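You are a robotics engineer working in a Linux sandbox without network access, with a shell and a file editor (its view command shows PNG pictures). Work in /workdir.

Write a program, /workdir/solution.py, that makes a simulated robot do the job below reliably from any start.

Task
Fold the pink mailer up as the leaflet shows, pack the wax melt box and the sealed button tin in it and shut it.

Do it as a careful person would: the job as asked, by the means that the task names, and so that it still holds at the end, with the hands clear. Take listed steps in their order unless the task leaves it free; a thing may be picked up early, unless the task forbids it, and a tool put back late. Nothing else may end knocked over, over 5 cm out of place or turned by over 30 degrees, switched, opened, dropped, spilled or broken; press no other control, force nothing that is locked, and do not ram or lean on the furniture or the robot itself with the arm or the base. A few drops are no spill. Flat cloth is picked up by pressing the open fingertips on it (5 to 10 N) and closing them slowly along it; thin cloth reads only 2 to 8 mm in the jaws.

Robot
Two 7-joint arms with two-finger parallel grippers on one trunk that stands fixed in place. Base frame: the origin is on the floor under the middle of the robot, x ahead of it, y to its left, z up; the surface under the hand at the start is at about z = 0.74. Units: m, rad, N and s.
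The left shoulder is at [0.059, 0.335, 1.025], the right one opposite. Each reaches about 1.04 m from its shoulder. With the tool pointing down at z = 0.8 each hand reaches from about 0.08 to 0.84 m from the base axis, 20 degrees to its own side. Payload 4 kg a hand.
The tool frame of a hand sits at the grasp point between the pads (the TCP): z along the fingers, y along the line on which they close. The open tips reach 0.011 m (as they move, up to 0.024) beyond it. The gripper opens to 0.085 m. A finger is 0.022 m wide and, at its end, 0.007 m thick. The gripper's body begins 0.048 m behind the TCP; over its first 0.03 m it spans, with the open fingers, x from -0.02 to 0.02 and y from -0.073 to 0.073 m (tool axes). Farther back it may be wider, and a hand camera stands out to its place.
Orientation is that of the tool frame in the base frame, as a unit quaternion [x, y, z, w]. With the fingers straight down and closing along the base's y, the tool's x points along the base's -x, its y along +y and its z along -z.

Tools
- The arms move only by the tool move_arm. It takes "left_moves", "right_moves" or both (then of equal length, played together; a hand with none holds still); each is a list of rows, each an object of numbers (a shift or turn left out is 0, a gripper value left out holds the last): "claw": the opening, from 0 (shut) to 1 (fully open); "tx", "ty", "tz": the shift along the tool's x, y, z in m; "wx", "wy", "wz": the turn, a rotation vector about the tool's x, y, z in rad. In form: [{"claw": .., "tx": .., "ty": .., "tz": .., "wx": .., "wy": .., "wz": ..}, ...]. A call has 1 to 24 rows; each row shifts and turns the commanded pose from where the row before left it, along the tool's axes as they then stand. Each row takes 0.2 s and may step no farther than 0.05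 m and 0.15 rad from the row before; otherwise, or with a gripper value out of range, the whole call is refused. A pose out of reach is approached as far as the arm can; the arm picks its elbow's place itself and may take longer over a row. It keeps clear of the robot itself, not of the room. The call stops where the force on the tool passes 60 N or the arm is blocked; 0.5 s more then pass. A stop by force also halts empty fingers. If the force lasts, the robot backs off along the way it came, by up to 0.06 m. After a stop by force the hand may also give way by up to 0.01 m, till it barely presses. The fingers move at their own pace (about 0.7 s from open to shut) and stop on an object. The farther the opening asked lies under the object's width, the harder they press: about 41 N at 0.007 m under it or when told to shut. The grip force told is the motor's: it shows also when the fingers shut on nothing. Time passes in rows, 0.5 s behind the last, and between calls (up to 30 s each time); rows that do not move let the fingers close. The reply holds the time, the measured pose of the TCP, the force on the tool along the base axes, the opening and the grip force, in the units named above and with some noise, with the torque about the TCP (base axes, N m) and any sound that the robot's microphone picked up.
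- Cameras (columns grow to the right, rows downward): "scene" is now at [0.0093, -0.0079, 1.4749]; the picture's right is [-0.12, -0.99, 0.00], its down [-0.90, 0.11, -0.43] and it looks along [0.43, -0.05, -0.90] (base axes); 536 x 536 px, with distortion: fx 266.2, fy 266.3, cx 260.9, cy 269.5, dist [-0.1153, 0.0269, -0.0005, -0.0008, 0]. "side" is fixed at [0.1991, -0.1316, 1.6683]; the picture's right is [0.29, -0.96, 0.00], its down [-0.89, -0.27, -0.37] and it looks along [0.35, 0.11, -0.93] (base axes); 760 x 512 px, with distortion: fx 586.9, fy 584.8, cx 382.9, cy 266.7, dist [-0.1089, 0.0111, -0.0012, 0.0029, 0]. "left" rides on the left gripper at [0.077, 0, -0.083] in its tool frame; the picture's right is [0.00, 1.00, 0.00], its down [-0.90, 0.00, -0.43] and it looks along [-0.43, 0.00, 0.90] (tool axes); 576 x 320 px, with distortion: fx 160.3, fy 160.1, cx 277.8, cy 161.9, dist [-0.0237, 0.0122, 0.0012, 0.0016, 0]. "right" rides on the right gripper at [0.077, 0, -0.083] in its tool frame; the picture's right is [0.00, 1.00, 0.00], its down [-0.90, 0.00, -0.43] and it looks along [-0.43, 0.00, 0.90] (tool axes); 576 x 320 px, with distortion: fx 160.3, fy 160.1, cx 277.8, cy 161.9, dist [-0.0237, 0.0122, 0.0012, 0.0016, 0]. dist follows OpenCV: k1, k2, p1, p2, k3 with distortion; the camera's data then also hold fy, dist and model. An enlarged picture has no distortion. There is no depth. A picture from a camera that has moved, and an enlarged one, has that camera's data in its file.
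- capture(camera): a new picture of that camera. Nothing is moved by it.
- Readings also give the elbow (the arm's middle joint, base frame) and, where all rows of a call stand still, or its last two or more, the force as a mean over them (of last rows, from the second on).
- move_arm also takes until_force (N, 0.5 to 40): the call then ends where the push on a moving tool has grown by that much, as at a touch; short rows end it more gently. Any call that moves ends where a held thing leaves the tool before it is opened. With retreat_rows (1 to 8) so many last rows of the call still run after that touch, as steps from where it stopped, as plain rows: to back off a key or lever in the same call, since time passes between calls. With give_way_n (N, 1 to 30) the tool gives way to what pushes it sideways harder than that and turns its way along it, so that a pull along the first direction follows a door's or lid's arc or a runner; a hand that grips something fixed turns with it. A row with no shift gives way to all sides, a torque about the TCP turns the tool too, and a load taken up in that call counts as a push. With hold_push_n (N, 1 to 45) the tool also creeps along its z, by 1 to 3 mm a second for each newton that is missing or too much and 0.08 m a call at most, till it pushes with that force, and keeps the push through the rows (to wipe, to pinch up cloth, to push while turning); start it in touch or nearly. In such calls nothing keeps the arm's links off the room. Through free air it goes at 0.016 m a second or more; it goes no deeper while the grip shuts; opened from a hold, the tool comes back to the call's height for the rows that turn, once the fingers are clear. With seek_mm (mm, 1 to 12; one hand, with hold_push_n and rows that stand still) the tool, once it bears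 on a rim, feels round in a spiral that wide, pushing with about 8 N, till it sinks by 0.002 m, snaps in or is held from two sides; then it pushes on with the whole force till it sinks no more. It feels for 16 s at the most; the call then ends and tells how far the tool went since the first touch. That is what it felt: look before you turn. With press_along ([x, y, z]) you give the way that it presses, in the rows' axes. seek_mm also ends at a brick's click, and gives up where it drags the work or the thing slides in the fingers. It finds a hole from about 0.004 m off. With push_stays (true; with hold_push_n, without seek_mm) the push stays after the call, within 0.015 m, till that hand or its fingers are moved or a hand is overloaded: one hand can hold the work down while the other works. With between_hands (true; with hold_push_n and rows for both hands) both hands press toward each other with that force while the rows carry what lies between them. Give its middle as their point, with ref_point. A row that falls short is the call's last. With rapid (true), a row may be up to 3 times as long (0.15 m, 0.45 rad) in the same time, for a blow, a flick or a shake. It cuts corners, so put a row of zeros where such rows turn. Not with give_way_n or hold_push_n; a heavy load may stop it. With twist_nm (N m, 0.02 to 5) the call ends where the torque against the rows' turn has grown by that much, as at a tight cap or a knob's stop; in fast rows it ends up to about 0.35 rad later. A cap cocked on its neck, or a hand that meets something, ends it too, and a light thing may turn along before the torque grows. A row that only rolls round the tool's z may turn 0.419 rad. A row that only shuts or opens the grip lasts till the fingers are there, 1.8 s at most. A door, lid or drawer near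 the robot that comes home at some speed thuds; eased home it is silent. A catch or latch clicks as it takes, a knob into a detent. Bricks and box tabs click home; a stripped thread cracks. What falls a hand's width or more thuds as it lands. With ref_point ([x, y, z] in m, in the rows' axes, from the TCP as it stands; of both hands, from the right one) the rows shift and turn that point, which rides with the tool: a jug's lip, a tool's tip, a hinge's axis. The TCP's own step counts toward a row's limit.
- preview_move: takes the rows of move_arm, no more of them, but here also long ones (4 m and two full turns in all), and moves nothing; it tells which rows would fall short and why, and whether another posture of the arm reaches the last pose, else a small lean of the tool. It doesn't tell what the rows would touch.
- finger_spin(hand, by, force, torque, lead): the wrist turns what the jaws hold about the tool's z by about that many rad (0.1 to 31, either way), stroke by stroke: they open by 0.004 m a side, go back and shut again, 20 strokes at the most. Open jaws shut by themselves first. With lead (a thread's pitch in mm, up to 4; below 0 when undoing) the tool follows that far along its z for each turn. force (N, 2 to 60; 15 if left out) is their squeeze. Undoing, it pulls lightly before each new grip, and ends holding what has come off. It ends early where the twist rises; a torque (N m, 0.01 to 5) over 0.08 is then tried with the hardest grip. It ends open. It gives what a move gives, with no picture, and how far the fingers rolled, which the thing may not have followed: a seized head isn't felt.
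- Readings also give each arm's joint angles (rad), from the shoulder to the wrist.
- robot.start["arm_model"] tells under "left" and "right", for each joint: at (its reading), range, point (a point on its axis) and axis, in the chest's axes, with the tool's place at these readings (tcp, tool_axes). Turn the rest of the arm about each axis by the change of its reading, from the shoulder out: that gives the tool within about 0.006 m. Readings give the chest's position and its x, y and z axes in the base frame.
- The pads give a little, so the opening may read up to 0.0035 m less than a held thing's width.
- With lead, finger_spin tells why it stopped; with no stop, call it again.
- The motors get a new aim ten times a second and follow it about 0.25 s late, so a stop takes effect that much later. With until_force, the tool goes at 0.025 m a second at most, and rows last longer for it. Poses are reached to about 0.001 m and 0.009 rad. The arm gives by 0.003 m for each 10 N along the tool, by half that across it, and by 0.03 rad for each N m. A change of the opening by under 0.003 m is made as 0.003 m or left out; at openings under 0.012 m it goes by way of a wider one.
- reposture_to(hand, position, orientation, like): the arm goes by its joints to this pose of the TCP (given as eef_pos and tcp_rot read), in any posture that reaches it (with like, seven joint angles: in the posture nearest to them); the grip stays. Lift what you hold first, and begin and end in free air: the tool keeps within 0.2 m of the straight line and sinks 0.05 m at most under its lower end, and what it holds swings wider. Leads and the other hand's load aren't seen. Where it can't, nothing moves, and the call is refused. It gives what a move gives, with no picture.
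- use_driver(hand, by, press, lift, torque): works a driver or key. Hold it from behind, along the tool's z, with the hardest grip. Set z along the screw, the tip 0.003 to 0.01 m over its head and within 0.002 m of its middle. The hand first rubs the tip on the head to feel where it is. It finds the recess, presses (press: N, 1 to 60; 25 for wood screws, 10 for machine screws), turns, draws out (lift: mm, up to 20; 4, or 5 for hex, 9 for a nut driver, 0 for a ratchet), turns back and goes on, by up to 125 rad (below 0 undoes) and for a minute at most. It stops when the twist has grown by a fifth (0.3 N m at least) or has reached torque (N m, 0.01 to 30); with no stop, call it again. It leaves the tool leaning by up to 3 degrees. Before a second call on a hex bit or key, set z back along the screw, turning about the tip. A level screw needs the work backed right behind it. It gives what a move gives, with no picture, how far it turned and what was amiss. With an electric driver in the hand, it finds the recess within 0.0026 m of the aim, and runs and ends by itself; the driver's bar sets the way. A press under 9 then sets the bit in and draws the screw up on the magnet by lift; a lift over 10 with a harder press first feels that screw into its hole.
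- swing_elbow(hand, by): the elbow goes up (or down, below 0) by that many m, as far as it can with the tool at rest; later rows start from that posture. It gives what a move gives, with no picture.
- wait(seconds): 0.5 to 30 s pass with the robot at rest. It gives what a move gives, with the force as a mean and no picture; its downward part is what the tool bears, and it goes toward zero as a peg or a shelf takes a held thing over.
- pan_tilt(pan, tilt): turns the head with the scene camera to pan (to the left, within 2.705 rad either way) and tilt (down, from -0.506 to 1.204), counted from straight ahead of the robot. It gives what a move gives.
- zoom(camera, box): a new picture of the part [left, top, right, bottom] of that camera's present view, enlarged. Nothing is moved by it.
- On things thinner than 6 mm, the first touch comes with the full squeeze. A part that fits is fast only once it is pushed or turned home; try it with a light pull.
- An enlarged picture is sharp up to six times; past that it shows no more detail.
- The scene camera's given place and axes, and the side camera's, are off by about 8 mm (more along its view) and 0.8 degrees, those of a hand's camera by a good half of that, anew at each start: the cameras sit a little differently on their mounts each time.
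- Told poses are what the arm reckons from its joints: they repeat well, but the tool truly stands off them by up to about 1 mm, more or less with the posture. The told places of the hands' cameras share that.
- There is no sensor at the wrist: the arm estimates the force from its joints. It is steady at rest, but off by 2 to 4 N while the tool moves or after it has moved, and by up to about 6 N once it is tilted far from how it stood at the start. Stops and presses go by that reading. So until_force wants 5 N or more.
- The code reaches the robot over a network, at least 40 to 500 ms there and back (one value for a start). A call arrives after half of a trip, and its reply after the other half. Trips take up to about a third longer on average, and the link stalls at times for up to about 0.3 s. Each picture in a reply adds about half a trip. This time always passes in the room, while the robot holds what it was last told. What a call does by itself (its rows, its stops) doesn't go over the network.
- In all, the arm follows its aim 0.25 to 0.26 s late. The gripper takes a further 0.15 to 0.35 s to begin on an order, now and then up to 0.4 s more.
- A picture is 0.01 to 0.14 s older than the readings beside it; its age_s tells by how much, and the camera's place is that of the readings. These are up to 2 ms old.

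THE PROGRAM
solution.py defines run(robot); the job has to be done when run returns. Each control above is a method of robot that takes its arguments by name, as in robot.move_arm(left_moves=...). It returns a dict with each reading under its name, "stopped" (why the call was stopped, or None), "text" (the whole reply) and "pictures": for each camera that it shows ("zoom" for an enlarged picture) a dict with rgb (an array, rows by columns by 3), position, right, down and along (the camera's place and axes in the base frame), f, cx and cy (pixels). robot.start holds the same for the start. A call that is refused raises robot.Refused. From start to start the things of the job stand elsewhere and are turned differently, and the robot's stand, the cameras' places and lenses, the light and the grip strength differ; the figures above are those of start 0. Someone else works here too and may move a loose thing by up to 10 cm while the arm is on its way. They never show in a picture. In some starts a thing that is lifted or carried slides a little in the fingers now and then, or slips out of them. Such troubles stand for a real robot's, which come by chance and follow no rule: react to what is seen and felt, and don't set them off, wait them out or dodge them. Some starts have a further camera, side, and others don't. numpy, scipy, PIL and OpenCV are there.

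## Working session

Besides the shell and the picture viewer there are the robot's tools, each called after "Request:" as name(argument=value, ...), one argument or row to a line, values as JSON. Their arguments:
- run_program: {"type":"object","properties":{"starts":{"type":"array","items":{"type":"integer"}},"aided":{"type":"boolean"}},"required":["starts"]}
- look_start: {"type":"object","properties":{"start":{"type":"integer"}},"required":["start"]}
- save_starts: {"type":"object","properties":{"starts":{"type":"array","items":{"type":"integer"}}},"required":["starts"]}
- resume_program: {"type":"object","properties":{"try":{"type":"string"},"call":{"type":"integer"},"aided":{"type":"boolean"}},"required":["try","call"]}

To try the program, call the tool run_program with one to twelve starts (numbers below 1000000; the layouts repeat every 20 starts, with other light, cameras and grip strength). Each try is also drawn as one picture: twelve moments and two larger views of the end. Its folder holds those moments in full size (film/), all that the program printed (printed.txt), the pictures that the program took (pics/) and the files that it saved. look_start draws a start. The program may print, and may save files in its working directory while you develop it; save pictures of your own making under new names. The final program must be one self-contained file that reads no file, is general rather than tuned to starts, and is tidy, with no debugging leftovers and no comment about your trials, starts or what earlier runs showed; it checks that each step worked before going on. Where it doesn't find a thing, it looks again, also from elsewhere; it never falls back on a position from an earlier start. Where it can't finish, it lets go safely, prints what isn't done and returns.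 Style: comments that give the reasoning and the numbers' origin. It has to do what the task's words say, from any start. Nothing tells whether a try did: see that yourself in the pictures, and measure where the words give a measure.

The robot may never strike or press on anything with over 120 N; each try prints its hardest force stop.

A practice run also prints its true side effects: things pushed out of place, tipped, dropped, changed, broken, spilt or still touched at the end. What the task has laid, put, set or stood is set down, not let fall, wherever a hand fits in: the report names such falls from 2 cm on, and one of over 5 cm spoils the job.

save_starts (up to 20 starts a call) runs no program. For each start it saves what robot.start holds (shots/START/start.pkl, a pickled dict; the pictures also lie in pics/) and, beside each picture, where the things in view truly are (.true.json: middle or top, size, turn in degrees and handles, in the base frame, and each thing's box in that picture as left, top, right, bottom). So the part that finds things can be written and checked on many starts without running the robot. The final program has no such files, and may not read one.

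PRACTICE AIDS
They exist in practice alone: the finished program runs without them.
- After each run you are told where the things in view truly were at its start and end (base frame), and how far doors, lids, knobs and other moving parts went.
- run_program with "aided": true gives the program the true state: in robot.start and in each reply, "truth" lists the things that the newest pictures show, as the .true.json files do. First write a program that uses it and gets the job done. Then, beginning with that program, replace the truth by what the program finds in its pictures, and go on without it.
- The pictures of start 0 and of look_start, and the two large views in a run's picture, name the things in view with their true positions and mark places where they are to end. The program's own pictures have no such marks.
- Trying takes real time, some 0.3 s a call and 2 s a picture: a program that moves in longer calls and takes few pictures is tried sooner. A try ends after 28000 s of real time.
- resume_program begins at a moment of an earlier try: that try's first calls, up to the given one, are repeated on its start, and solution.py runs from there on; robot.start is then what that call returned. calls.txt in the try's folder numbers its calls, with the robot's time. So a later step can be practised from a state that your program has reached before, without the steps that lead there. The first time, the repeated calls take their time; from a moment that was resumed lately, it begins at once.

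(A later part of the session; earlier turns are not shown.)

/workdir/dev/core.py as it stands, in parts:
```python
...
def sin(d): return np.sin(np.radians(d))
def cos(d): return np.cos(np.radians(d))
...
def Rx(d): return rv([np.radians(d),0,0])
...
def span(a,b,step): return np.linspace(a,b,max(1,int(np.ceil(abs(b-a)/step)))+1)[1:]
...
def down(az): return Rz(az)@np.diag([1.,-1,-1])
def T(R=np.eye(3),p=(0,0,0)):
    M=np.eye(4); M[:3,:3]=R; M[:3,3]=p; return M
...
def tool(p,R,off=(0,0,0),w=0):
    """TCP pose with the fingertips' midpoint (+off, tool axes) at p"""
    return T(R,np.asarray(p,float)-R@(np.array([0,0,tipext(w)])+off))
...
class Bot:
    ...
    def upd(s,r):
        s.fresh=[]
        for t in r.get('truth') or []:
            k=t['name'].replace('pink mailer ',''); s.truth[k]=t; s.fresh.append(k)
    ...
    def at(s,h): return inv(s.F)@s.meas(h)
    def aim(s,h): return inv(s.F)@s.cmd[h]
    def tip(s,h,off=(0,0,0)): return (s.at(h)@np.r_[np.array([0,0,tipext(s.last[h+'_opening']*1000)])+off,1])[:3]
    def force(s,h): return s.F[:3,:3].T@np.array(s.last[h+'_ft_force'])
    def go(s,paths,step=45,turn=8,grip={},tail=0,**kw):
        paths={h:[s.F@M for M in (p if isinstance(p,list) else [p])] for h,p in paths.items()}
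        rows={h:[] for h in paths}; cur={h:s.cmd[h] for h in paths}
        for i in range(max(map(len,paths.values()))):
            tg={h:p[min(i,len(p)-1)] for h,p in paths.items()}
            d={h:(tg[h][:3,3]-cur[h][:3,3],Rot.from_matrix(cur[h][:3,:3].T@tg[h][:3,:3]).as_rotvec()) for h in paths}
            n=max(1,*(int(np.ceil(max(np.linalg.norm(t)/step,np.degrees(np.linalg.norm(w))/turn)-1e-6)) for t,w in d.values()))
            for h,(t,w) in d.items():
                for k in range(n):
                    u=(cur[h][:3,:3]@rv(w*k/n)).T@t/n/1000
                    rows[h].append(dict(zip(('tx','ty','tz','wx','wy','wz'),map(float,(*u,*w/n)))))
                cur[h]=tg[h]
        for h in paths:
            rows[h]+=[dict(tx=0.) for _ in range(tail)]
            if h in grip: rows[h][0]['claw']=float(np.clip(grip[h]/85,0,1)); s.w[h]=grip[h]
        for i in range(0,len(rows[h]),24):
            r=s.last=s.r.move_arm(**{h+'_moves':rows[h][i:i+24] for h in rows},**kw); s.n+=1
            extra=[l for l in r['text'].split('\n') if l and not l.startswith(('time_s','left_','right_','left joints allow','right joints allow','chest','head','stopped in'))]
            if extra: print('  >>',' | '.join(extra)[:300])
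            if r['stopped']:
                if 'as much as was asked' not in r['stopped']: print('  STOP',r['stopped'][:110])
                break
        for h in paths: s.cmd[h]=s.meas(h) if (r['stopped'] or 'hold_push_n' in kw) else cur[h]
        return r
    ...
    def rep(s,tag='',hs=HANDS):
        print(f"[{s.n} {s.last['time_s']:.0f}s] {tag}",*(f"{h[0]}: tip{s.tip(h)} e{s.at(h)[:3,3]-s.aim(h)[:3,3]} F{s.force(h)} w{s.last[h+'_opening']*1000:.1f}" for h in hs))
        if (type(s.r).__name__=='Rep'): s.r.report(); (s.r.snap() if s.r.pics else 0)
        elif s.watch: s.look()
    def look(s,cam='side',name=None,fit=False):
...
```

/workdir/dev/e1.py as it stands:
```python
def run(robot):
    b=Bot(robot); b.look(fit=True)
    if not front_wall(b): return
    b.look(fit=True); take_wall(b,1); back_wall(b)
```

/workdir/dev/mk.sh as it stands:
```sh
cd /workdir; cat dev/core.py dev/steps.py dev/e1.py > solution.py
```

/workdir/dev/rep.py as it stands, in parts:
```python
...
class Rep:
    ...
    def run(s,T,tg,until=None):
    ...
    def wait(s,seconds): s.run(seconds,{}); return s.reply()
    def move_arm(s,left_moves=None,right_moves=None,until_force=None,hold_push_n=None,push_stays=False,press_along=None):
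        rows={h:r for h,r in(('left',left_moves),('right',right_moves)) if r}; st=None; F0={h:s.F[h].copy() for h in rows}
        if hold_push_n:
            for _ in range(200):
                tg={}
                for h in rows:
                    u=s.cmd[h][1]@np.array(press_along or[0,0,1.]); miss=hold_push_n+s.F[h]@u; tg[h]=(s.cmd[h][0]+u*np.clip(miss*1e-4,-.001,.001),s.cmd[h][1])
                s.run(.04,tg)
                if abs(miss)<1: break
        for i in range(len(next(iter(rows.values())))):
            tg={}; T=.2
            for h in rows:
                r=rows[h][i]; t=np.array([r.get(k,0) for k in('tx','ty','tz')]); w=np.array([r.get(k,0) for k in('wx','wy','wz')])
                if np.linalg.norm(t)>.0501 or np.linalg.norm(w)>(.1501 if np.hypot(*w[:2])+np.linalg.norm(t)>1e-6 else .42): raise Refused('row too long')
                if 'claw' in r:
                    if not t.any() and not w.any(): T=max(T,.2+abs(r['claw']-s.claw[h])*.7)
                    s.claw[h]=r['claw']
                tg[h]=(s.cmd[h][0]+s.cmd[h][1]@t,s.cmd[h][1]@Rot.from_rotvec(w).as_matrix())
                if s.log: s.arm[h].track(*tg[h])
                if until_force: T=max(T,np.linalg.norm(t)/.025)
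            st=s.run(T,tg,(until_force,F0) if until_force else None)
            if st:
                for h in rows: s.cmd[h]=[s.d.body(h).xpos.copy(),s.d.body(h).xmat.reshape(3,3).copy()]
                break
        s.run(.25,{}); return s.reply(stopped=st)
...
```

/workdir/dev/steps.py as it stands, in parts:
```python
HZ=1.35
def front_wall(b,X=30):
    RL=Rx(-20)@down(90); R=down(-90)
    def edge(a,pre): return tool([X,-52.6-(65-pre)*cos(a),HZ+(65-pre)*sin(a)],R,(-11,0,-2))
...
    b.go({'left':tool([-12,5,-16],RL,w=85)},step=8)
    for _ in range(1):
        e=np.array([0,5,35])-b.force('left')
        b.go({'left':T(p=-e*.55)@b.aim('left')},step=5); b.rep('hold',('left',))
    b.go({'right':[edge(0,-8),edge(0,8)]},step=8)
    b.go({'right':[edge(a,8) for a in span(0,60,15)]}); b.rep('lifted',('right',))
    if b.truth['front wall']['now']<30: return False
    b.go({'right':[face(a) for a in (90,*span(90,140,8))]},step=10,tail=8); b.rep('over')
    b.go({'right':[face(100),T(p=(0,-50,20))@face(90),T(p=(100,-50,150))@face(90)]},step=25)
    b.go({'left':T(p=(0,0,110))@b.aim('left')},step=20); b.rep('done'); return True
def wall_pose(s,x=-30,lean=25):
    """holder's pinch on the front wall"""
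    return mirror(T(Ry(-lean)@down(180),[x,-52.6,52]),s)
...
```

Request:
run_program(
  starts=[0],
  aided=true,
)

```text
start 0: the program ran to its end; ended at 13 s after 8 calls; force stops 0; side effects: order box is still touched; picture: runs/021_start0/film.png
truly, at the start (base frame, m): pink mailer middle [0.445, -0.039, 0.741], turned -104.0 degrees; wax melt box middle [0.638, 0.145, 0.748], turned -112.0 degrees; pink mailer inside top [0.449, -0.04, 0.743], turned -104.0 degrees; sealed button tin middle [0.599, -0.323, 0.748], turned -141.0 degrees; pink mailer right back ear middle [0.5, -0.168, 0.741], turned to 0.0 degrees (shut 90.0, open 0.0); pink mailer right inner wall middle [0.399, -0.231, 0.741], turned to 0.0 degrees (shut 90.0, open 0.0); pink mailer right wall top middle [0.407, -0.196, 0.741], turned to 0.0 degrees (shut 90.0, open 0.0); pink mailer right outer wall middle [0.416, -0.161, 0.741], turned to -0.0 degrees (shut 90.0, open 0.0); pink mailer right lid wing middle [0.584, -0.181, 0.741], turned to 0.0 degrees (shut 90.0, open 0.0); pink mailer right front ear middle [0.338, -0.129, 0.741], turned to -0.0 degrees (shut 90.0, open 0.0); pink mailer back wall middle [0.528, -0.059, 0.741], turned to -0.0 degrees (shut 90.0, open 0.0); pink mailer left inner wall middle [0.492, 0.153, 0.741], turned to 0.0 degrees (shut 90.0, open 0.0); pink mailer left wall top middle [0.484, 0.118, 0.741], turned to 0.0 degrees (shut 90.0, open 0.0); pink mailer left front ear middle [0.391, 0.091, 0.741], turned to -0.0 degrees (shut 90.0, open 0.0); pink mailer lid middle [0.609, -0.079, 0.741], turned to -0.0 degrees (shut 90.0, open 0.0); pink mailer left outer wall middle [0.475, 0.084, 0.741], turned to -0.0 degrees (shut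 90.0, open 0.0)
truly, at the end (base frame, m): pink mailer middle [0.446, -0.039, 0.741], turned -103.0 degrees; wax melt box middle [0.638, 0.145, 0.748], turned -112.0 degrees; pink mailer inside top [0.45, -0.04, 0.743], turned -103.0 degrees; sealed button tin middle [0.599, -0.323, 0.748], turned -141.0 degrees; pink mailer back wall middle [0.529, -0.059, 0.742], turned to 0.0 degrees (shut 90.0, open 0.0); pink mailer front wall middle [0.363, -0.02, 0.742], turned to 0.1 degrees (shut 90.0, open 0.0); pink mailer right front ear middle [0.338, -0.13, 0.742], turned to 0.0 degrees (shut 90.0, open 0.0); pink mailer left outer wall middle [0.475, 0.083, 0.742], turned to 0.0 degrees (shut 90.0, open 0.0); pink mailer left back ear middle [0.553, 0.051, 0.742], turned to 0.0 degrees (shut 90.0, open 0.0); pink mailer right outer wall middle [0.417, -0.162, 0.742], turned to 0.0 degrees (shut 90.0, open 0.0); pink mailer left front ear middle [0.391, 0.09, 0.742], turned to 0.0 degrees (shut 90.0, open 0.0); pink mailer right back ear middle [0.501, -0.169, 0.742], turned to 0.0 degrees (shut 90.0, open 0.0); pink mailer left wall top middle [0.483, 0.118, 0.742], turned to 0.0 degrees (shut 90.0, open 0.0); pink mailer lid middle [0.61, -0.078, 0.742], turned to -0.0 degrees (shut 90.0, open 0.0); pink mailer right wall top middle [0.408, -0.197, 0.742], turned to -0.0 degrees (shut 90.0, open 0.0); pink mailer left lid wing middle [0.634, 0.025, 0.742], turned to 0.0 degrees (shut 90.0, open 0.0)
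truly, parts that move: pink mailer right back ear turns from 90 (shut) to 0 (open) degrees: 0 at the start, 0 to 0 on the way, 0 at the end; pink mailer right inner wall turns from 90 (shut) to 0 (open) degrees: 0 at the start, 0 to 0 on the way, 0 at the end; pink mailer right wall top turns from 90 (shut) to 0 (open) degrees: 0 at the start, 0 to 0 on the way, -0 at the end; pink mailer right outer wall turns from 90 (shut) to 0 (open) degrees: -0 at the start, -0 to -0 on the way, 0 at the end; pink mailer right lid wing turns from 90 (shut) to 0 (open) degrees: 0 at the start, 0 to 0 on the way, 0 at the end; pink mailer right front ear turns from 90 (shut) to 0 (open) degrees: -0 at the start, -0 to -0 on the way, 0 at the end; pink mailer back wall turns from 90 (shut) to 0 (open) degrees: -0 at the start, -0 to -0 on the way, 0 at the end; pink mailer left inner wall turns from 90 (shut) to 0 (open) degrees: 0 at the start, 0 to 0 on the way, 0 at the end
   mailer [ 0.2 -0.3  1. ] -104.0 0 {}
[4 9s] hold l: tip[-10.9  10.    5.3] e[ 2.4  9.  20.8] F[ 0.2  5.5 33.7] w85.5
   mailer [ 0.2 -0.3  1. ] -104.0 0 {}
[7 12s] lifted r: tip[ 30.8 -92.   48.9] e[0.9 0.1 0.2] F[-1.6 -0.3 -0.7] w0.0
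   mailer [0.  0.7 1. ] -103.0 0 {}
```

```bash
cd /workdir; for r in 008 009 010; do echo == $r; sed -n '/^def run/,$p' runs/${r}_start0/solution.py | cut -c1-230; cut -c1-170 runs/${r}_start0/printed.txt | head -24; done
```

```text
== 008
def run(robot):
    b=Bot(robot); b.frame_from_truth(); b.refit()
    RL=Ry(-35)@down(0)
    b.claw={'left':0.35,'right':0}
    b.go(left=b.pose('left',[-70,0,140],Ry(-15)@down(-90)),right=b.pose('right',[50,-145,40],down(-90)),claw=dict(b.claw))
    b.go(left=[b.pose('left',[-70,25,40],RL),b.pose('left',[-70,25,12],RL)])
    r=b.go(left=b.pose('left',[-70,25,0],RL),until_force=5); b.rep('touch')
    b.hold('left',35); b.rep('hold')
    RR=down(0); half=7; X=30
    b.go(right=[b.pose('right',[X,-145,40],RR),b.pose('right',[X,-135,6],RR)])
    z=0
    b.look(); b.refit()
    y=-117.5-half
    b.go(right=[b.pose('right',[X,y-4,z],RR),b.pose('right',[X,y+5,z],RR)],step=0.003); b.rep('edge')
    def arc(a,pre): return b.pose('right',[X,-52.6-half-65*np.cos(rad(a))+pre,z+65*np.sin(rad(a))],RR)
    for a in (10,20,30,40):
        b.go(right=[arc(a-5,6),arc(a,7)],step=0.003,tail=2); b.rep(f'a{a}')
        b.look()
    b.look('a',('side',),[240,200,520,440])
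    b.go(right=b.pose('right',[X,-135,45],RR),tail=2); b.rep('free'); b.look()
    RR=Rx(30)@down(0)
    b.go(right=[b.pose('right',[X,-135,12],RR)]); b.rep('free'); b.look()
    for yy,zz in ((-100,14),(-75,35),(-54,45),(-30,40)):
        b.go(right=b.pose('right',[X,yy-6,zz],RR),step=0.006,tail=3); b.rep(yy)
        b.look()
        b.go(right=b.pose('right',[X,-125,zz],RR),step=0.01,tail=3); b.rep('free')
        b.look()
    b.r.wait(seconds=20); b.look()
    b.look('c',('side',),[240,200,520,440])
   refit shift [-0.2  0.4  0. ] dyaw 0.4
  STOP stopped in row 1 (left hand): the force on the tool changed by as much as was asked; the c
[3] touch l: tip[-70.4  24.6   9.1] err[0. 0. 0.] F[-1.2  0.7  1. ] r: tip[  50.2 -145.1   40.1] err[ 0.2 -0.2  0.1] F[-1.2  0.8  0.2]
[4] hold l: tip[-70.2  25.1   8.4] err[0. 0. 0.] F[-5.3 -5.4 32.9] r: tip[  50.3 -145.5   40.3] err[ 0.3 -0.6  0.3] F[-1.4  0.9  0.4]
   mailer [-0.   0.6  1. ] -104.0 0 {}
   refit shift [0.2 0.3 0. ] dyaw -0.0
[7] edge l: tip[-70.2  25.1   8.5] err[0.1 0.2 0. ] F[-5.3 -5.6 35. ] r: tip[  29.4 -121.1    2.5] err[-0.6 -1.6  2.5] F[-1.1 -1.5  3.9]
[8] a10 l: tip[-70.3  25.1   8.4] err[0.1 0.3 0. ] F[-5.3 -5.6 35.1] r: tip[  30.  -117.    11.3] err[-0.  -0.4 -0. ] F[-1.9  0.6  0.3]
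   mailer [-0.2  0.4  1. ] -104.0 0 {}
[10] a20 l: tip[-70.1  25.2   8.5] err[0.2 0.4 0. ] F[-5.2 -5.4 34.9] r: tip[  30.1 -114.3   23. ] err[ 0.1 -0.7  0.7] F[-1.7  0.6  0.6]
   mailer [-0.2  0.4  1. ] -104.0 0 {}
[12] a30 l: tip[-70.1  25.2   8.5] err[0.2 0.4 0. ] F[-5.2 -5.4 34.9] r: tip[  29.8 -109.6   33.1] err[-0.2 -0.8  0.6] F[-1.8 -1.  -0.1]
   mailer [-0.2  0.4  1. ] -104.0 0 {}
[14] a40 l: tip[-70.1  25.3   8.5] err[0.3 0.5 0. ] F[-5.2 -5.4 34.9] r: tip[  29.7 -103.    42.2] err[-0.3 -0.6  0.4] F[-0.9 -1.1  0.7]
   mailer [-0.2  0.4  1. ] -104.0 0 {}
   mailer [-0.2  0.4  1. ] -104.0 0 {}
[17] free l: tip[-70.1  25.3   8.5] err[0.3 0.5 0. ] F[-5.1 -5.3 35.1] r: tip[  30.2 -135.3   45.8] err[ 0.2 -0.3  0.8] F[-1.6  0.6  0.1]
   mailer [-0.2  0.4  1. ] -104.0 0 {}
[19] free l: tip[-70.1  25.3   8.5] err[0.3 0.5 0. ] F[-4.8 -4.9 34.5] r: tip[  29.7 -135.8   12. ] err[-0.2 -0.9 -0.1] F[0.4 2.3 2. ]
   mailer [-0.2  0.4  1. ] -104.0 0 {}
[21] -100 l: tip[-70.   25.5   8.5] err[0.4 0.6 0. ] F[-4.9 -5.1 35. ] r: tip[  29.7 -106.5   14.3] err[-0.2 -0.6  0.2] F[0.4 3.9 0.6]
   mailer [-0.2  0.4  1. ] -104.0 0 {}
[23] free l: tip[-70.   25.5   8.5] err[0.4 0.6 0. ] F[-5.  -5.  34.8] r: tip[  30.3 -125.3   14.1] err[ 0.3 -0.4  0. ] F[-1.9  5.1  1.9]
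   mailer [-0.2  0.4  1. ] -104.0 0 {}
== 009
def run(robot):
    b=Bot(robot); b.frame_from_truth(); b.refit()
    RL=Ry(-35)@down(0)
    b.claw={'left':0.35,'right':0}
    b.go(left=b.pose('left',[-70,0,140],Ry(-15)@down(-90)),right=b.pose('right',[50,-145,40],down(-90)),claw=dict(b.claw))
    b.go(left=[b.pose('left',[-70,25,40],RL),b.pose('left',[-70,25,12],RL)])
    r=b.go(left=b.pose('left',[-70,25,0],RL),until_force=5); b.rep('touch')
    b.hold('left',35); b.rep('hold')
    RR=down(0); half=7; X=30
    b.go(right=[b.pose('right',[X,-145,40],RR),b.pose('right',[X,-131,6],RR),b.pose('right',[X,-131,-1],RR)])
    z=-0.7
    y=-117.5-half
    b.go(right=[b.pose('right',[X,y-4,z],RR),b.pose('right',[X,y+5,z],RR)],step=0.003); b.rep('edge')
    def arc(a,pre): return b.pose('right',[X,-52.6-half-65*np.cos(rad(a))+pre,z+65*np.sin(rad(a))],RR)
    for a in (10,20,30,40):
        b.go(right=[arc(a-5,6),arc(a,7)],step=0.003,tail=2); b.rep(f'a{a}')
        b.look()
        if b.truth['front wall']['now']<5: return
    b.go(right=b.pose('right',[X,-135,45],RR),tail=2); b.rep('free'); b.look()
    RR=Rx(30)@down(0)
    b.go(right=[b.pose('right',[X,-135,12],RR)]); b.rep('free'); b.look()
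    for yy,zz in ((-100,14),(-75,35),(-54,45),(-30,40)):
        b.go(right=b.pose('right',[X,yy-6,zz],RR),step=0.006,tail=3); b.rep(yy)
        b.look()
        b.go(right=b.pose('right',[X,-125,zz],RR),step=0.01,tail=3); b.rep('free')
        b.look()
    b.r.wait(seconds=8)
    b.look('c',('side',),[240,200,520,440])
   refit shift [-0.2  0.4  0. ] dyaw 0.4
  STOP stopped in row 1 (left hand): the force on the tool changed by as much as was asked; the c
[3] touch r: tip[  50.6 -144.9   39.9] err[ 0.5  0.1 -0.1] F[-1.3  1.2  0.2]
[4] hold r: tip[  50.6 -145.4   40.1] err[ 0.6 -0.4  0.1] F[-1.4  1.2  0.1]
[6] edge r: tip[  30.8 -122.7   -0.3] err[ 0.7 -3.   0.4] F[-2.4 -3.   2.5]
[7] a10 r: tip[  32.1 -120.3    9.2] err[ 1.9 -3.5 -1.4] F[ 0.2 -4.1 -1.6]
   mailer [0.7 1.8 1. ] -103.0 0 {'front wall': 8.3}
[9] a20 r: tip[  30.5 -113.6   22. ] err[0.4 0.2 0.4] F[-1.7  0.9  0. ]
   mailer [0.7 1.8 1. ] -103.0 0 {}
== 010
def run(robot):
    b=Bot(robot); b.frame_from_truth(); b.refit()
    RL=Ry(-30)@down(0); X=30
    b.claw={'left':0.35,'right':0}
    b.go(left=b.pose('left',[-70,0,140],Ry(-15)@down(-90)),right=b.pose('right',[50,-145,40],down(-90)),claw=dict(b.claw))
    RR=down(0); half=7
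    b.go(left=[b.pose('left',[X+9,60,40],RL),b.pose('left',[X+9,60,11],RL)],right=[b.pose('right',[X,-145,40],RR),b.pose('right',[X,-131,6],RR),b.pose('right',[X,-131,-1],RR)])
    b.hold('left',35); b.rep('hold',('left','right'))
    z=-0.7
    y=-117.5-half
    b.go(right=[b.pose('right',[X,y-4,z],RR),b.pose('right',[X,y+9,z],RR)],step=0.003); b.rep('edge',('left','right'))
    def arc(a,pre): return b.pose('right',[X,-52.6-half-(65-pre)*np.cos(rad(a)),z+(65-pre)*np.sin(rad(a))],RR)
    for a in (12,24,36,48):
        b.go(right=[arc(a-6,10),arc(a,10)],step=0.004,tail=2); b.rep(f'a{a}')
        b.look()
        if b.truth['front wall']['now']<5: return
    b.go(right=b.pose('right',[X,-135,55],RR),tail=2); b.rep('free'); b.look()
   refit shift [-0.2  0.4  0. ] dyaw 0.4
[3] hold l: tip[39.2 60.6  7.5] err[0. 0. 0.] F[-6.7 -7.8 31. ] r: tip[  30.6 -131.6   -0.4] err[ 0.7 -0.6  0.6] F[-0.3  0.9  1.7]
[4] edge l: tip[39.8 62.9  7.5] err[0.5 2.3 0. ] F[-7.6 -5.1 31.1] r: tip[  30.1 -120.2   -0.2] err[ 0.1 -4.5  0.5] F[-0.2 -6.6  2.2]
[5] a12 r: tip[  30.1 -118.8    9.8] err[ 0.2 -5.  -1. ] F[ 0.  -7.3 -1.5]
   mailer [0.5 2.8 2. ] -104.0 0 {'front wall': 8.8}
[7] a24 r: tip[  30.1 -115.3   21.1] err[ 0.1 -5.1 -0.6] F[-1.  -7.3 -1.3]
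   mailer [1. 5. 4.] -104.0 2 {'back wall': 2.4, 'front wall': 12.8}
[9] a36 r: tip[  29.8 -110.2   31.2] err[-0.2 -5.8 -0.5] F[-0.6 -8.1 -0.2]
   mailer [0.5 6.9 4. ] -104.0 3 {'back wall': 2.9, 'front wall': 20.9, 'left outer wall': 0.8, 'right outer wall': 0.8}
[11] a48 r: tip[  29.9 -101.7   40.3] err[-0.  -5.   0.1] F[-1.2 -6.6  0.8]
   mailer [1.5 7.2 2. ] -104.0 0 {'front wall': 37.7, 'left outer wall': 0.8, 'right outer wall': 0.8}
[13] free r: tip[  29.8 -135.    55.6] err[-0.2  0.   0.6] F[-1.3  2.7  0.3]
   mailer [1.5 7.2 1. ] -104.0 0 {'front wall': 14.8, 'left outer wall': 0.8, 'right outer wall': 0.8}
```

```bash
cd /workdir; python3 - <<'E'
t=open('dev/steps.py').read()
a=t.index('def front_wall'); z=t.index('def wall_pose')
t=t[:a]+'''def front_wall(b,X=30):
    RL=Rx(-20)@down(90); R=down(-90); RB=down(180)
    def rim(a,pre): return np.array([X,-52.6-(65-pre)*cos(a),HZ+(65-pre)*sin(a)])
    def edge(a,pre): return tool(rim(a,pre)+[0,-6.5,-2.2],RB)
    def face(a,r=53): return tool([X,-52.6-r*cos(a)-HZ*sin(a),HZ+r*sin(a)-HZ*cos(a)],Rx(np.interp(a,[90,140],[0,15]))@R,(-11,0,0))
    b.go({'left':[tool([-10,12,200],down(0),w=85),tool([-10,12,60],RL,w=85),tool([-10,12,9],RL,w=85)],'right':[T(p=(100,-30,200))@edge(0,-8),T(p=(0,0,50))@edge(0,-8),T(p=(0,0,10))@edge(0,-8)]},grip={'left':85,'right':0})
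    b.go({'left':tool([-12,5,-16],RL,w=85),'right':edge(0,-8)},step=8)
    b.go({'left':T(p=(b.force('left')-[0,4,35])*.55)@b.aim('left'),'right':edge(0,5.5)},step=8); b.rep('hold')
    b.go({'right':[edge(a,5.5) for a in span(0,64,8)]}); b.rep('lifted',('right',))
    if b.truth['front wall']['now']<30: return False
    b.go({'right':[tool([X,-128,52],RB),tool([X,-128,52],R),tool([X,-128,22],R),tool(rim(35,0),R,(-11,0,-14))]+[tool(rim(a,0),R,(-11,0,-14)) for a in span(35,80,15)]})
    b.go({'right':[face(a) for a in (90,*span(90,140,8))]},step=10,tail=8); b.rep('over')
    b.go({'right':[face(100),T(p=(0,-50,20))@face(90),T(p=(100,-50,150))@face(90)]},step=25)
    b.go({'left':T(p=(0,0,110))@b.aim('left')},step=20); b.rep('done',()); return True
'''+t[z:]
open('dev/steps.py','w').write(t)
t=open('dev/core.py').read()
t=t.replace("np.degrees(np.linalg.norm(w))/turn)","np.degrees(np.linalg.norm(w))/(turn if np.hypot(*w[:2])>1e-7 else turn*2.8))")
t=t.replace("map(float,(*u,*w/n))","map(float,np.round((*u,*w/n),8))")
open('dev/core.py','w').write(t)
E
sed -i 's/>(.1501 if np.hypot(\*w\[:2\])+np.linalg.norm(t)>1e-6 else .42)/>(.1501 if np.hypot(*w[:2])>1e-6 else .42)/' dev/rep.py
sh dev/mk.sh
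```

```text
(no output)
```

Request:
run_program(
  starts=[0],
  aided=true,
)

```text
start 0: the program crashed; ended at 1 s after 2 calls; force stops 0; side effects: none; picture: runs/022_start0/film.png
truly, at the start (base frame, m): pink mailer middle [0.445, -0.039, 0.741], turned -104.0 degrees; wax melt box middle [0.638, 0.145, 0.748], turned -112.0 degrees; pink mailer inside top [0.449, -0.04, 0.743], turned -104.0 degrees; sealed button tin middle [0.599, -0.323, 0.748], turned -141.0 degrees; pink mailer right back ear middle [0.5, -0.168, 0.741], turned to 0.0 degrees (shut 90.0, open 0.0); pink mailer right inner wall middle [0.399, -0.231, 0.741], turned to 0.0 degrees (shut 90.0, open 0.0); pink mailer right wall top middle [0.407, -0.196, 0.741], turned to 0.0 degrees (shut 90.0, open 0.0); pink mailer right outer wall middle [0.416, -0.161, 0.741], turned to -0.0 degrees (shut 90.0, open 0.0); pink mailer right lid wing middle [0.584, -0.181, 0.741], turned to 0.0 degrees (shut 90.0, open 0.0); pink mailer right front ear middle [0.338, -0.129, 0.741], turned to -0.0 degrees (shut 90.0, open 0.0); pink mailer back wall middle [0.528, -0.059, 0.741], turned to -0.0 degrees (shut 90.0, open 0.0); pink mailer left inner wall middle [0.492, 0.153, 0.741], turned to 0.0 degrees (shut 90.0, open 0.0); pink mailer left wall top middle [0.484, 0.118, 0.741], turned to 0.0 degrees (shut 90.0, open 0.0); pink mailer left front ear middle [0.391, 0.091, 0.741], turned to -0.0 degrees (shut 90.0, open 0.0); pink mailer lid middle [0.609, -0.079, 0.741], turned to -0.0 degrees (shut 90.0, open 0.0); pink mailer left outer wall middle [0.475, 0.084, 0.741], turned to -0.0 degrees (shut 90.0, open 0.0)
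truly, at the end (base frame, m): pink mailer middle [0.445, -0.039, 0.741], turned -104.0 degrees; wax melt box middle [0.638, 0.145, 0.748], turned -112.0 degrees; pink mailer inside top [0.449, -0.04, 0.743], turned -104.0 degrees; sealed button tin middle [0.599, -0.323, 0.748], turned -141.0 degrees; pink mailer right back ear middle [0.5, -0.168, 0.741], turned to 0.0 degrees (shut 90.0, open 0.0); pink mailer right inner wall middle [0.399, -0.231, 0.741], turned to 0.0 degrees (shut 90.0, open 0.0); pink mailer right wall top middle [0.407, -0.196, 0.741], turned to 0.0 degrees (shut 90.0, open 0.0); pink mailer right outer wall middle [0.416, -0.161, 0.741], turned to -0.0 degrees (shut 90.0, open 0.0); pink mailer right lid wing middle [0.584, -0.181, 0.741], turned to 0.0 degrees (shut 90.0, open 0.0); pink mailer right front ear middle [0.338, -0.129, 0.741], turned to -0.0 degrees (shut 90.0, open 0.0); pink mailer back wall middle [0.528, -0.059, 0.741], turned to -0.0 degrees (shut 90.0, open 0.0); pink mailer left inner wall middle [0.492, 0.153, 0.741], turned to 0.0 degrees (shut 90.0, open 0.0); pink mailer left wall top middle [0.484, 0.118, 0.741], turned to 0.0 degrees (shut 90.0, open 0.0); pink mailer left front ear middle [0.391, 0.091, 0.741], turned to -0.0 degrees (shut 90.0, open 0.0); pink mailer lid middle [0.609, -0.079, 0.741], turned to -0.0 degrees (shut 90.0, open 0.0); pink mailer left outer wall middle [0.475, 0.084, 0.741], turned to -0.0 degrees (shut 90.0, open 0.0)
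truly, parts that move: pink mailer right back ear turns from 90 (shut) to 0 (open) degrees: 0 at the start, 0 to 0 on the way, 0 at the end; pink mailer right inner wall turns from 90 (shut) to 0 (open) degrees: 0 at the start, 0 to 0 on the way, 0 at the end; pink mailer right wall top turns from 90 (shut) to 0 (open) degrees: 0 at the start, 0 to 0 on the way, 0 at the end; pink mailer right outer wall turns from 90 (shut) to 0 (open) degrees: -0 at the start, -0 to -0 on the way, -0 at the end; pink mailer right lid wing turns from 90 (shut) to 0 (open) degrees: 0 at the start, 0 to 0 on the way, 0 at the end; pink mailer right front ear turns from 90 (shut) to 0 (open) degrees: -0 at the start, -0 to -0 on the way, -0 at the end; pink mailer back wall turns from 90 (shut) to 0 (open) degrees: -0 at the start, -0 to -0 on the way, -0 at the end; pink mailer left inner wall turns from 90 (shut) to 0 (open) degrees: 0 at the start, 0 to 0 on the way, 0 at the end
   mailer [ 0.2 -0.3  1. ] -104.0 0 {}
Traceback (most recent call last):
  File "solution.py", line 126, in run
    if not front_wall(b): return
           ~~~~~~~~~~^^^
  File "solution.py", line 89, in front_wall
    b.go({'left':[tool([-10,12,200],down(0),w=85),tool([-10,12,60],RL,w=85),tool([-10,12,9],RL,w=85)],'right':[T(p=(100,-30,200))@edge(0,-8),T(p=(0,0,50))@edge(0,-8),T(p=(0,0,10))@edge(0,-8)]},grip={'left':85,'right':0})
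    ~~~~^^^^^^^^^^^^^^^^^^^^^^^^^^^^^^^^^^^^^^^^^^^^^^^^^^^^^^^^^^^^^^^^^^^^^^^^^^^^^^^^^^^^^^^^^^^^^^^^^^^^^^^^^^^^^^^^^^^^^^^^^^^^^^^^^^^^^^^^^^^^^^^^^^^^^^^^^^^^^^^^^^^^^^^^^^^^^^^^^^^^^^^^^^^^^^^^^^^^^^^^^^^^^^^^^^^^
  File "solution.py", line 52, in go
    r=s.last=s.r.move_arm(**{h+'_moves':rows[h][i:i+24] for h in rows},**kw); s.n+=1
             ~~~~~~~~~~~~^^^^^^^^^^^^^^^^^^^^^^^^^^^^^^^^^^^^^^^^^^^^^^^^^^^
Refused: row 1 steps farther than a row can; nothing moved
```

```bash
cd /workdir; sed -i 's/(turn if np.hypot(\*w\[:2\])>1e-7 else turn\*2.8)/(turn if np.hypot(*w[:2])+np.linalg.norm(t)>1e-7 else 23)/' dev/core.py
sed -i 's/>(.1501 if np.hypot(\*w\[:2\])>1e-6 else .42)/>(.1501 if np.hypot(*w[:2])+np.linalg.norm(t)>1e-7 else .42)/' dev/rep.py
cat > dev/t0.py <<'E'
import sys; sys.path.insert(0,'dev')
from rep import Rep
for f in('core','steps','e1'): exec(open(f'dev/{f}.py').read())
r=Rep(); r.pics=False; run(r)
E
python3 dev/t0.py | cut -c1-200 | head -15; sh dev/mk.sh
```

```text
[5 8s] hold l: tip[-10.4  10.9   6.4] e[-0.1  1.9 18.1] F[-0.2  3.5 34.5] w86.7 r: tip[  30.  -120.7   -0.4] e[ 0.  -2.1  0.4] F[ 0.  -4.   0.8] w0.0
    C: L.apad-base 22, L.bpad-base 23, R.apad-table 5, R.bpad-front 7, R.bpad-table 14
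    A:  | base [430.    0.  741.3] [-90.  -0.  -0.]
[6 10s] lifted r: tip[ 30.  -89.1  56.6] e[ 0.  -3.8  3.9] F[ 0.  -7.2  7.5] w0.0
    C: L.apad-base 17, L.bpad-base 17, R.apad-front 1, R.bpad-front 10
    A: front 60/30 | base [430.    0.  741.3] [-90.  -0.  -0.]
```

```bash
cd /workdir; sed -i "s/s.r.report(); (s.r.snap()/s.upd(s.r.reply(True)); s.r.report(); (s.r.snap()/" dev/core.py; python3 dev/t0.py | cut -c1-200 | sed -n 7,13p; sh dev/mk.sh
```

```text
[8 15s] over l: tip[-10.3  10.3   6.4] e[-0.1  1.2 17.9] F[-0.1  2.3 34.1] w87.2 r: tip[ 30.  -27.   37.1] e[-0.  -3.5  3.5] F[-0.  -6.6  6.7] w0.0
    C: base-Lfrontear 45, base-Rfrontear 45, Lfrontear-Louter 7, L.apad-base 17, L.bpad-base 17, Rfrontear-Router 7, R.afol-front 4, R.apad-front 5, R.bfol-front 3, R.bpad-front 5
    A: front 134/78, Lfrontear -10/0, Rfrontear -10/0 | base [430.1   0.  741.3] [-90.  -0.  -0.]
[10 20s] done
    C: base-Lfrontear 39, base-Rfrontear 39, Lfrontear-Louter 5, L.apad-base 18, L.bpad-base 17, Rfrontear-Router 5, R.apad-front 5, R.bpad-front 5
    A: front 78/78 | base [429.8   0.1 741.3] [-90.   0.   0.]
[14 24s] wall held l: tip[-19.7 -52.6  30.1] e[-0.   0.   0.2] F[-0.  -0.   0.3] w2.5
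```

Request:
run_program(
  starts=[0],
  aided=true,
)

```text
start 0: the program ran to its end; ended at 14 s after 8 calls; force stops 0; side effects: order box is still touched; picture: runs/023_start0/film.png
truly, at the start (base frame, m): pink mailer middle [0.445, -0.039, 0.741], turned -104.0 degrees; wax melt box middle [0.638, 0.145, 0.748], turned -112.0 degrees; pink mailer inside top [0.449, -0.04, 0.743], turned -104.0 degrees; sealed button tin middle [0.599, -0.323, 0.748], turned -141.0 degrees; pink mailer right back ear middle [0.5, -0.168, 0.741], turned to 0.0 degrees (shut 90.0, open 0.0); pink mailer right inner wall middle [0.399, -0.231, 0.741], turned to 0.0 degrees (shut 90.0, open 0.0); pink mailer right wall top middle [0.407, -0.196, 0.741], turned to 0.0 degrees (shut 90.0, open 0.0); pink mailer right outer wall middle [0.416, -0.161, 0.741], turned to -0.0 degrees (shut 90.0, open 0.0); pink mailer right lid wing middle [0.584, -0.181, 0.741], turned to 0.0 degrees (shut 90.0, open 0.0); pink mailer right front ear middle [0.338, -0.129, 0.741], turned to -0.0 degrees (shut 90.0, open 0.0); pink mailer back wall middle [0.528, -0.059, 0.741], turned to -0.0 degrees (shut 90.0, open 0.0); pink mailer left inner wall middle [0.492, 0.153, 0.741], turned to 0.0 degrees (shut 90.0, open 0.0); pink mailer left wall top middle [0.484, 0.118, 0.741], turned to 0.0 degrees (shut 90.0, open 0.0); pink mailer left front ear middle [0.391, 0.091, 0.741], turned to -0.0 degrees (shut 90.0, open 0.0); pink mailer lid middle [0.609, -0.079, 0.741], turned to -0.0 degrees (shut 90.0, open 0.0); pink mailer left outer wall middle [0.475, 0.084, 0.741], turned to -0.0 degrees (shut 90.0, open 0.0)
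truly, at the end (base frame, m): pink mailer middle [0.446, -0.039, 0.741], turned -104.0 degrees; wax melt box middle [0.638, 0.145, 0.748], turned -112.0 degrees; pink mailer inside top [0.449, -0.04, 0.743], turned -104.0 degrees; sealed button tin middle [0.599, -0.323, 0.748], turned -141.0 degrees; pink mailer back wall middle [0.528, -0.059, 0.742], turned to 0.0 degrees (shut 90.0, open 0.0); pink mailer front wall middle [0.363, -0.019, 0.742], turned to 0.1 degrees (shut 90.0, open 0.0); pink mailer right front ear middle [0.338, -0.129, 0.742], turned to 0.0 degrees (shut 90.0, open 0.0); pink mailer left outer wall middle [0.475, 0.084, 0.742], turned to 0.0 degrees (shut 90.0, open 0.0); pink mailer left back ear middle [0.553, 0.051, 0.742], turned to 0.0 degrees (shut 90.0, open 0.0); pink mailer right outer wall middle [0.416, -0.161, 0.742], turned to 0.0 degrees (shut 90.0, open 0.0); pink mailer left front ear middle [0.391, 0.091, 0.742], turned to 0.0 degrees (shut 90.0, open 0.0); pink mailer right back ear middle [0.5, -0.169, 0.742], turned to 0.0 degrees (shut 90.0, open 0.0); pink mailer left wall top middle [0.483, 0.118, 0.742], turned to -0.0 degrees (shut 90.0, open 0.0); pink mailer lid middle [0.609, -0.079, 0.742], turned to -0.0 degrees (shut 90.0, open 0.0); pink mailer right wall top middle [0.408, -0.196, 0.742], turned to -0.0 degrees (shut 90.0, open 0.0); pink mailer left lid wing middle [0.634, 0.024, 0.742], turned to 0.0 degrees (shut 90.0, open 0.0)
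truly, parts that move: pink mailer right back ear turns from 90 (shut) to 0 (open) degrees: 0 at the start, 0 to 0 on the way, 0 at the end; pink mailer right inner wall turns from 90 (shut) to 0 (open) degrees: 0 at the start, 0 to 0 on the way, 0 at the end; pink mailer right wall top turns from 90 (shut) to 0 (open) degrees: 0 at the start, 0 to 0 on the way, -0 at the end; pink mailer right outer wall turns from 90 (shut) to 0 (open) degrees: -0 at the start, -0 to -0 on the way, 0 at the end; pink mailer right lid wing turns from 90 (shut) to 0 (open) degrees: 0 at the start, 0 to 0 on the way, 0 at the end; pink mailer right front ear turns from 90 (shut) to 0 (open) degrees: -0 at the start, -0 to -0 on the way, 0 at the end; pink mailer back wall turns from 90 (shut) to 0 (open) degrees: -0 at the start, -0 to -0 on the way, 0 at the end; pink mailer left inner wall turns from 90 (shut) to 0 (open) degrees: 0 at the start, 0 to 0 on the way, 0 at the end
   mailer [ 0.2 -0.3  1. ] -104.0 0 {}
[5 11s] hold l: tip[-10.6  11.5   5.3] e[ 1.5  8.2 20.7] F[-0.2  2.8 35. ] w85.5 r: tip[  30.5 -122.7    0.3] e[ 0.5 -3.9  1.1] F[-2.4 -5.2  2.7] w0.0
   mailer [ 0.2 -0.3  1. ] -104.0 0 {}
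[7 14s] lifted r: tip[ 30.1 -85.2  53.7] e[0.2 0.  1. ] F[ 0.5 -0.2  0.7] w0.0
   mailer [0.  0.7 1. ] -104.0 0 {}
```

```bash
cd /workdir; cat runs/023_start0/calls.txt; cat > dev/e1.py <<'E'
def run(robot):
    b=Bot(robot); b.look(fit=True); X=30; RB=down(180)
    def rim(a,pre): return np.array([X,-52.6-(65-pre)*cos(a),HZ+(65-pre)*sin(a)])
    def edge(a,pre): return tool(rim(a,pre)+[0,-6.5,-2.2],RB)
    def see(tag):
        b.last=robot.wait(seconds=.5)
        r=robot.zoom(camera='right',box=[230,160,330,216]); b.upd(r)
        print(tag,'tip',b.tip('right'),'e',b.at('right')[:3,3]-b.aim('right')[:3,3],'F',b.force('right'),'w %.1f'%(b.last['right_opening']*1000),b.truth['front wall']['now'],b.truth['back wall']['now'],b.truth['right outer wall']['now'])
    b.go({'right':T(p=(0,0,-1.5))@edge(0,-5)}); see('seat')
    b.go({'right':T(p=(0,0,-.7))@edge(0,7)},step=4); see('pre')
    for a in(6,10,13,16,19,22,26,32):
        b.go({'right':edge(a,7)},step=2); see(a)
        if b.truth['front wall']['now']<2 and a>8: break
E
sh dev/mk.sh
```

```text
1 0.2 s capture
2 6.2 s move_arm
3 7.6 s move_arm
4 9.2 s move_arm
5 10.6 s move_arm
6 10.8 s capture
7 13.7 s move_arm
8 14.0 s capture
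```

Request:
resume_program(
  try="runs/023_start0",
  call=4,
  aided=true,
)

```text
start 0: the program ran to its end; ended at 43 s after 31 calls; force stops 0; side effects: order box is still touched; order box front is still touched; picture: runs/024_start0/film.png
truly, at the start (base frame, m): pink mailer middle [0.445, -0.039, 0.741], turned -104.0 degrees; wax melt box middle [0.638, 0.145, 0.748], turned -112.0 degrees; pink mailer inside top [0.449, -0.04, 0.743], turned -104.0 degrees; sealed button tin middle [0.599, -0.323, 0.748], turned -141.0 degrees; pink mailer right back ear middle [0.5, -0.168, 0.741], turned to 0.0 degrees (shut 90.0, open 0.0); pink mailer right inner wall middle [0.399, -0.231, 0.741], turned to 0.0 degrees (shut 90.0, open 0.0); pink mailer right wall top middle [0.407, -0.196, 0.741], turned to 0.0 degrees (shut 90.0, open 0.0); pink mailer right outer wall middle [0.416, -0.161, 0.741], turned to -0.0 degrees (shut 90.0, open 0.0); pink mailer right lid wing middle [0.584, -0.181, 0.741], turned to 0.0 degrees (shut 90.0, open 0.0); pink mailer right front ear middle [0.338, -0.129, 0.741], turned to -0.0 degrees (shut 90.0, open 0.0); pink mailer back wall middle [0.528, -0.059, 0.741], turned to -0.0 degrees (shut 90.0, open 0.0); pink mailer left inner wall middle [0.492, 0.153, 0.741], turned to 0.0 degrees (shut 90.0, open 0.0); pink mailer left wall top middle [0.484, 0.118, 0.741], turned to 0.0 degrees (shut 90.0, open 0.0); pink mailer left front ear middle [0.391, 0.091, 0.741], turned to -0.0 degrees (shut 90.0, open 0.0); pink mailer lid middle [0.609, -0.079, 0.741], turned to -0.0 degrees (shut 90.0, open 0.0); pink mailer left outer wall middle [0.475, 0.084, 0.741], turned to -0.0 degrees (shut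 90.0, open 0.0)
truly, at the end (base frame, m): pink mailer middle [0.446, -0.039, 0.741], turned -103.0 degrees; wax melt box middle [0.638, 0.145, 0.748], turned -112.0 degrees; pink mailer inside top [0.45, -0.04, 0.743], turned -103.0 degrees; sealed button tin middle [0.599, -0.323, 0.748], turned -141.0 degrees; pink mailer front wall middle [0.367, -0.021, 0.756], turned to 26.4 degrees (shut 90.0, open 0.0); pink mailer back wall middle [0.529, -0.059, 0.741], turned to 0.0 degrees (shut 90.0, open 0.0); pink mailer right front ear middle [0.342, -0.131, 0.755], turned to -0.0 degrees (shut 90.0, open 0.0); pink mailer left outer wall middle [0.475, 0.083, 0.741], turned to 0.0 degrees (shut 90.0, open 0.0); pink mailer left back ear middle [0.554, 0.051, 0.741], turned to 0.0 degrees (shut 90.0, open 0.0); pink mailer right outer wall middle [0.417, -0.162, 0.741], turned to 0.0 degrees (shut 90.0, open 0.0); pink mailer left front ear middle [0.394, 0.089, 0.755], turned to 0.0 degrees (shut 90.0, open 0.0); pink mailer right back ear middle [0.501, -0.169, 0.742], turned to 0.0 degrees (shut 90.0, open 0.0); pink mailer left wall top middle [0.484, 0.118, 0.742], turned to -0.0 degrees (shut 90.0, open 0.0); pink mailer lid middle [0.61, -0.078, 0.741], turned to -0.0 degrees (shut 90.0, open 0.0); pink mailer right wall top middle [0.409, -0.197, 0.742], turned to -0.0 degrees (shut 90.0, open 0.0); pink mailer left lid wing middle [0.634, 0.025, 0.741], turned to 0.0 degrees (shut 90.0, open 0.0)
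truly, parts that move: pink mailer right back ear turns from 90 (shut) to 0 (open) degrees: 0 at the start, 0 to 0 on the way, 0 at the end; pink mailer right inner wall turns from 90 (shut) to 0 (open) degrees: 0 at the start, 0 to 0 on the way, 0 at the end; pink mailer right wall top turns from 90 (shut) to 0 (open) degrees: 0 at the start, 0 to 0 on the way, -0 at the end; pink mailer right outer wall turns from 90 (shut) to 0 (open) degrees: -0 at the start, -0 to -0 on the way, 0 at the end; pink mailer right lid wing turns from 90 (shut) to 0 (open) degrees: 0 at the start, 0 to 0 on the way, 0 at the end; pink mailer right front ear turns from 90 (shut) to 0 (open) degrees: -0 at the start, -0 to -0 on the way, -0 at the end; pink mailer back wall turns from 90 (shut) to 0 (open) degrees: -0 at the start, -0 to -0 on the way, 0 at the end; pink mailer left inner wall turns from 90 (shut) to 0 (open) degrees: 0 at the start, 0 to 0 on the way, 0 at the end
   mailer [ 0.1 -0.3  1. ] -104.0 0 {}
seat tip [  29.7 -130.    -0.4] e [-0.4 -0.9  1.9] F [-0.7 -1.3  6.6] w 0.0 0.0 0.0 0.0
pre tip [  29.7 -122.2   -0.4] e [-0.4 -5.   1.1] F [-1.3 -9.   7. ] w 0.0 -0.0 0.0 0.0
6 tip [  30.  -121.9    3.8] e [-0.1 -4.9 -1.4] F [-2.2 -7.2 -1. ] w 0.0 3.6 0.0 0.0
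10 tip [  30.2 -120.9    7.5] e [ 0.1 -4.5 -1.7] F [-2.1 -6.8 -1. ] w 0.0 7.0 0.0 0.0
13 tip [  30.4 -120.4   10.5] e [ 0.1 -4.6 -1.7] F [-1.7 -8.  -2.1] w 0.0 9.7 0.0 0.0
16 tip [  30.4 -119.9   13.4] e [ 0.1 -4.8 -1.8] F [-2.6 -7.6 -1.3] w 0.0 12.2 0.0 0.0
19 tip [  30.5 -119.3   15.9] e [ 0.3 -5.1 -2.2] F [-2.2 -7.8 -1.2] w 0.0 14.6 0.0 0.0
22 tip [  30.4 -118.2   18.8] e [ 0.1 -5.  -2.1] F [-2.2 -7.8 -1. ] w 0.0 17.3 0.0 0.0
26 tip [  30.5 -116.8   22.7] e [ 0.3 -5.3 -1.9] F [-2.4 -8.4 -0.1] w 0.0 21.1 0.0 0.0
32 tip [  30.3 -114.5   28.3] e [ 0.1 -5.9 -1.6] F [-1.  -9.2  1. ] w 0.0 26.4 0.0 0.0
```

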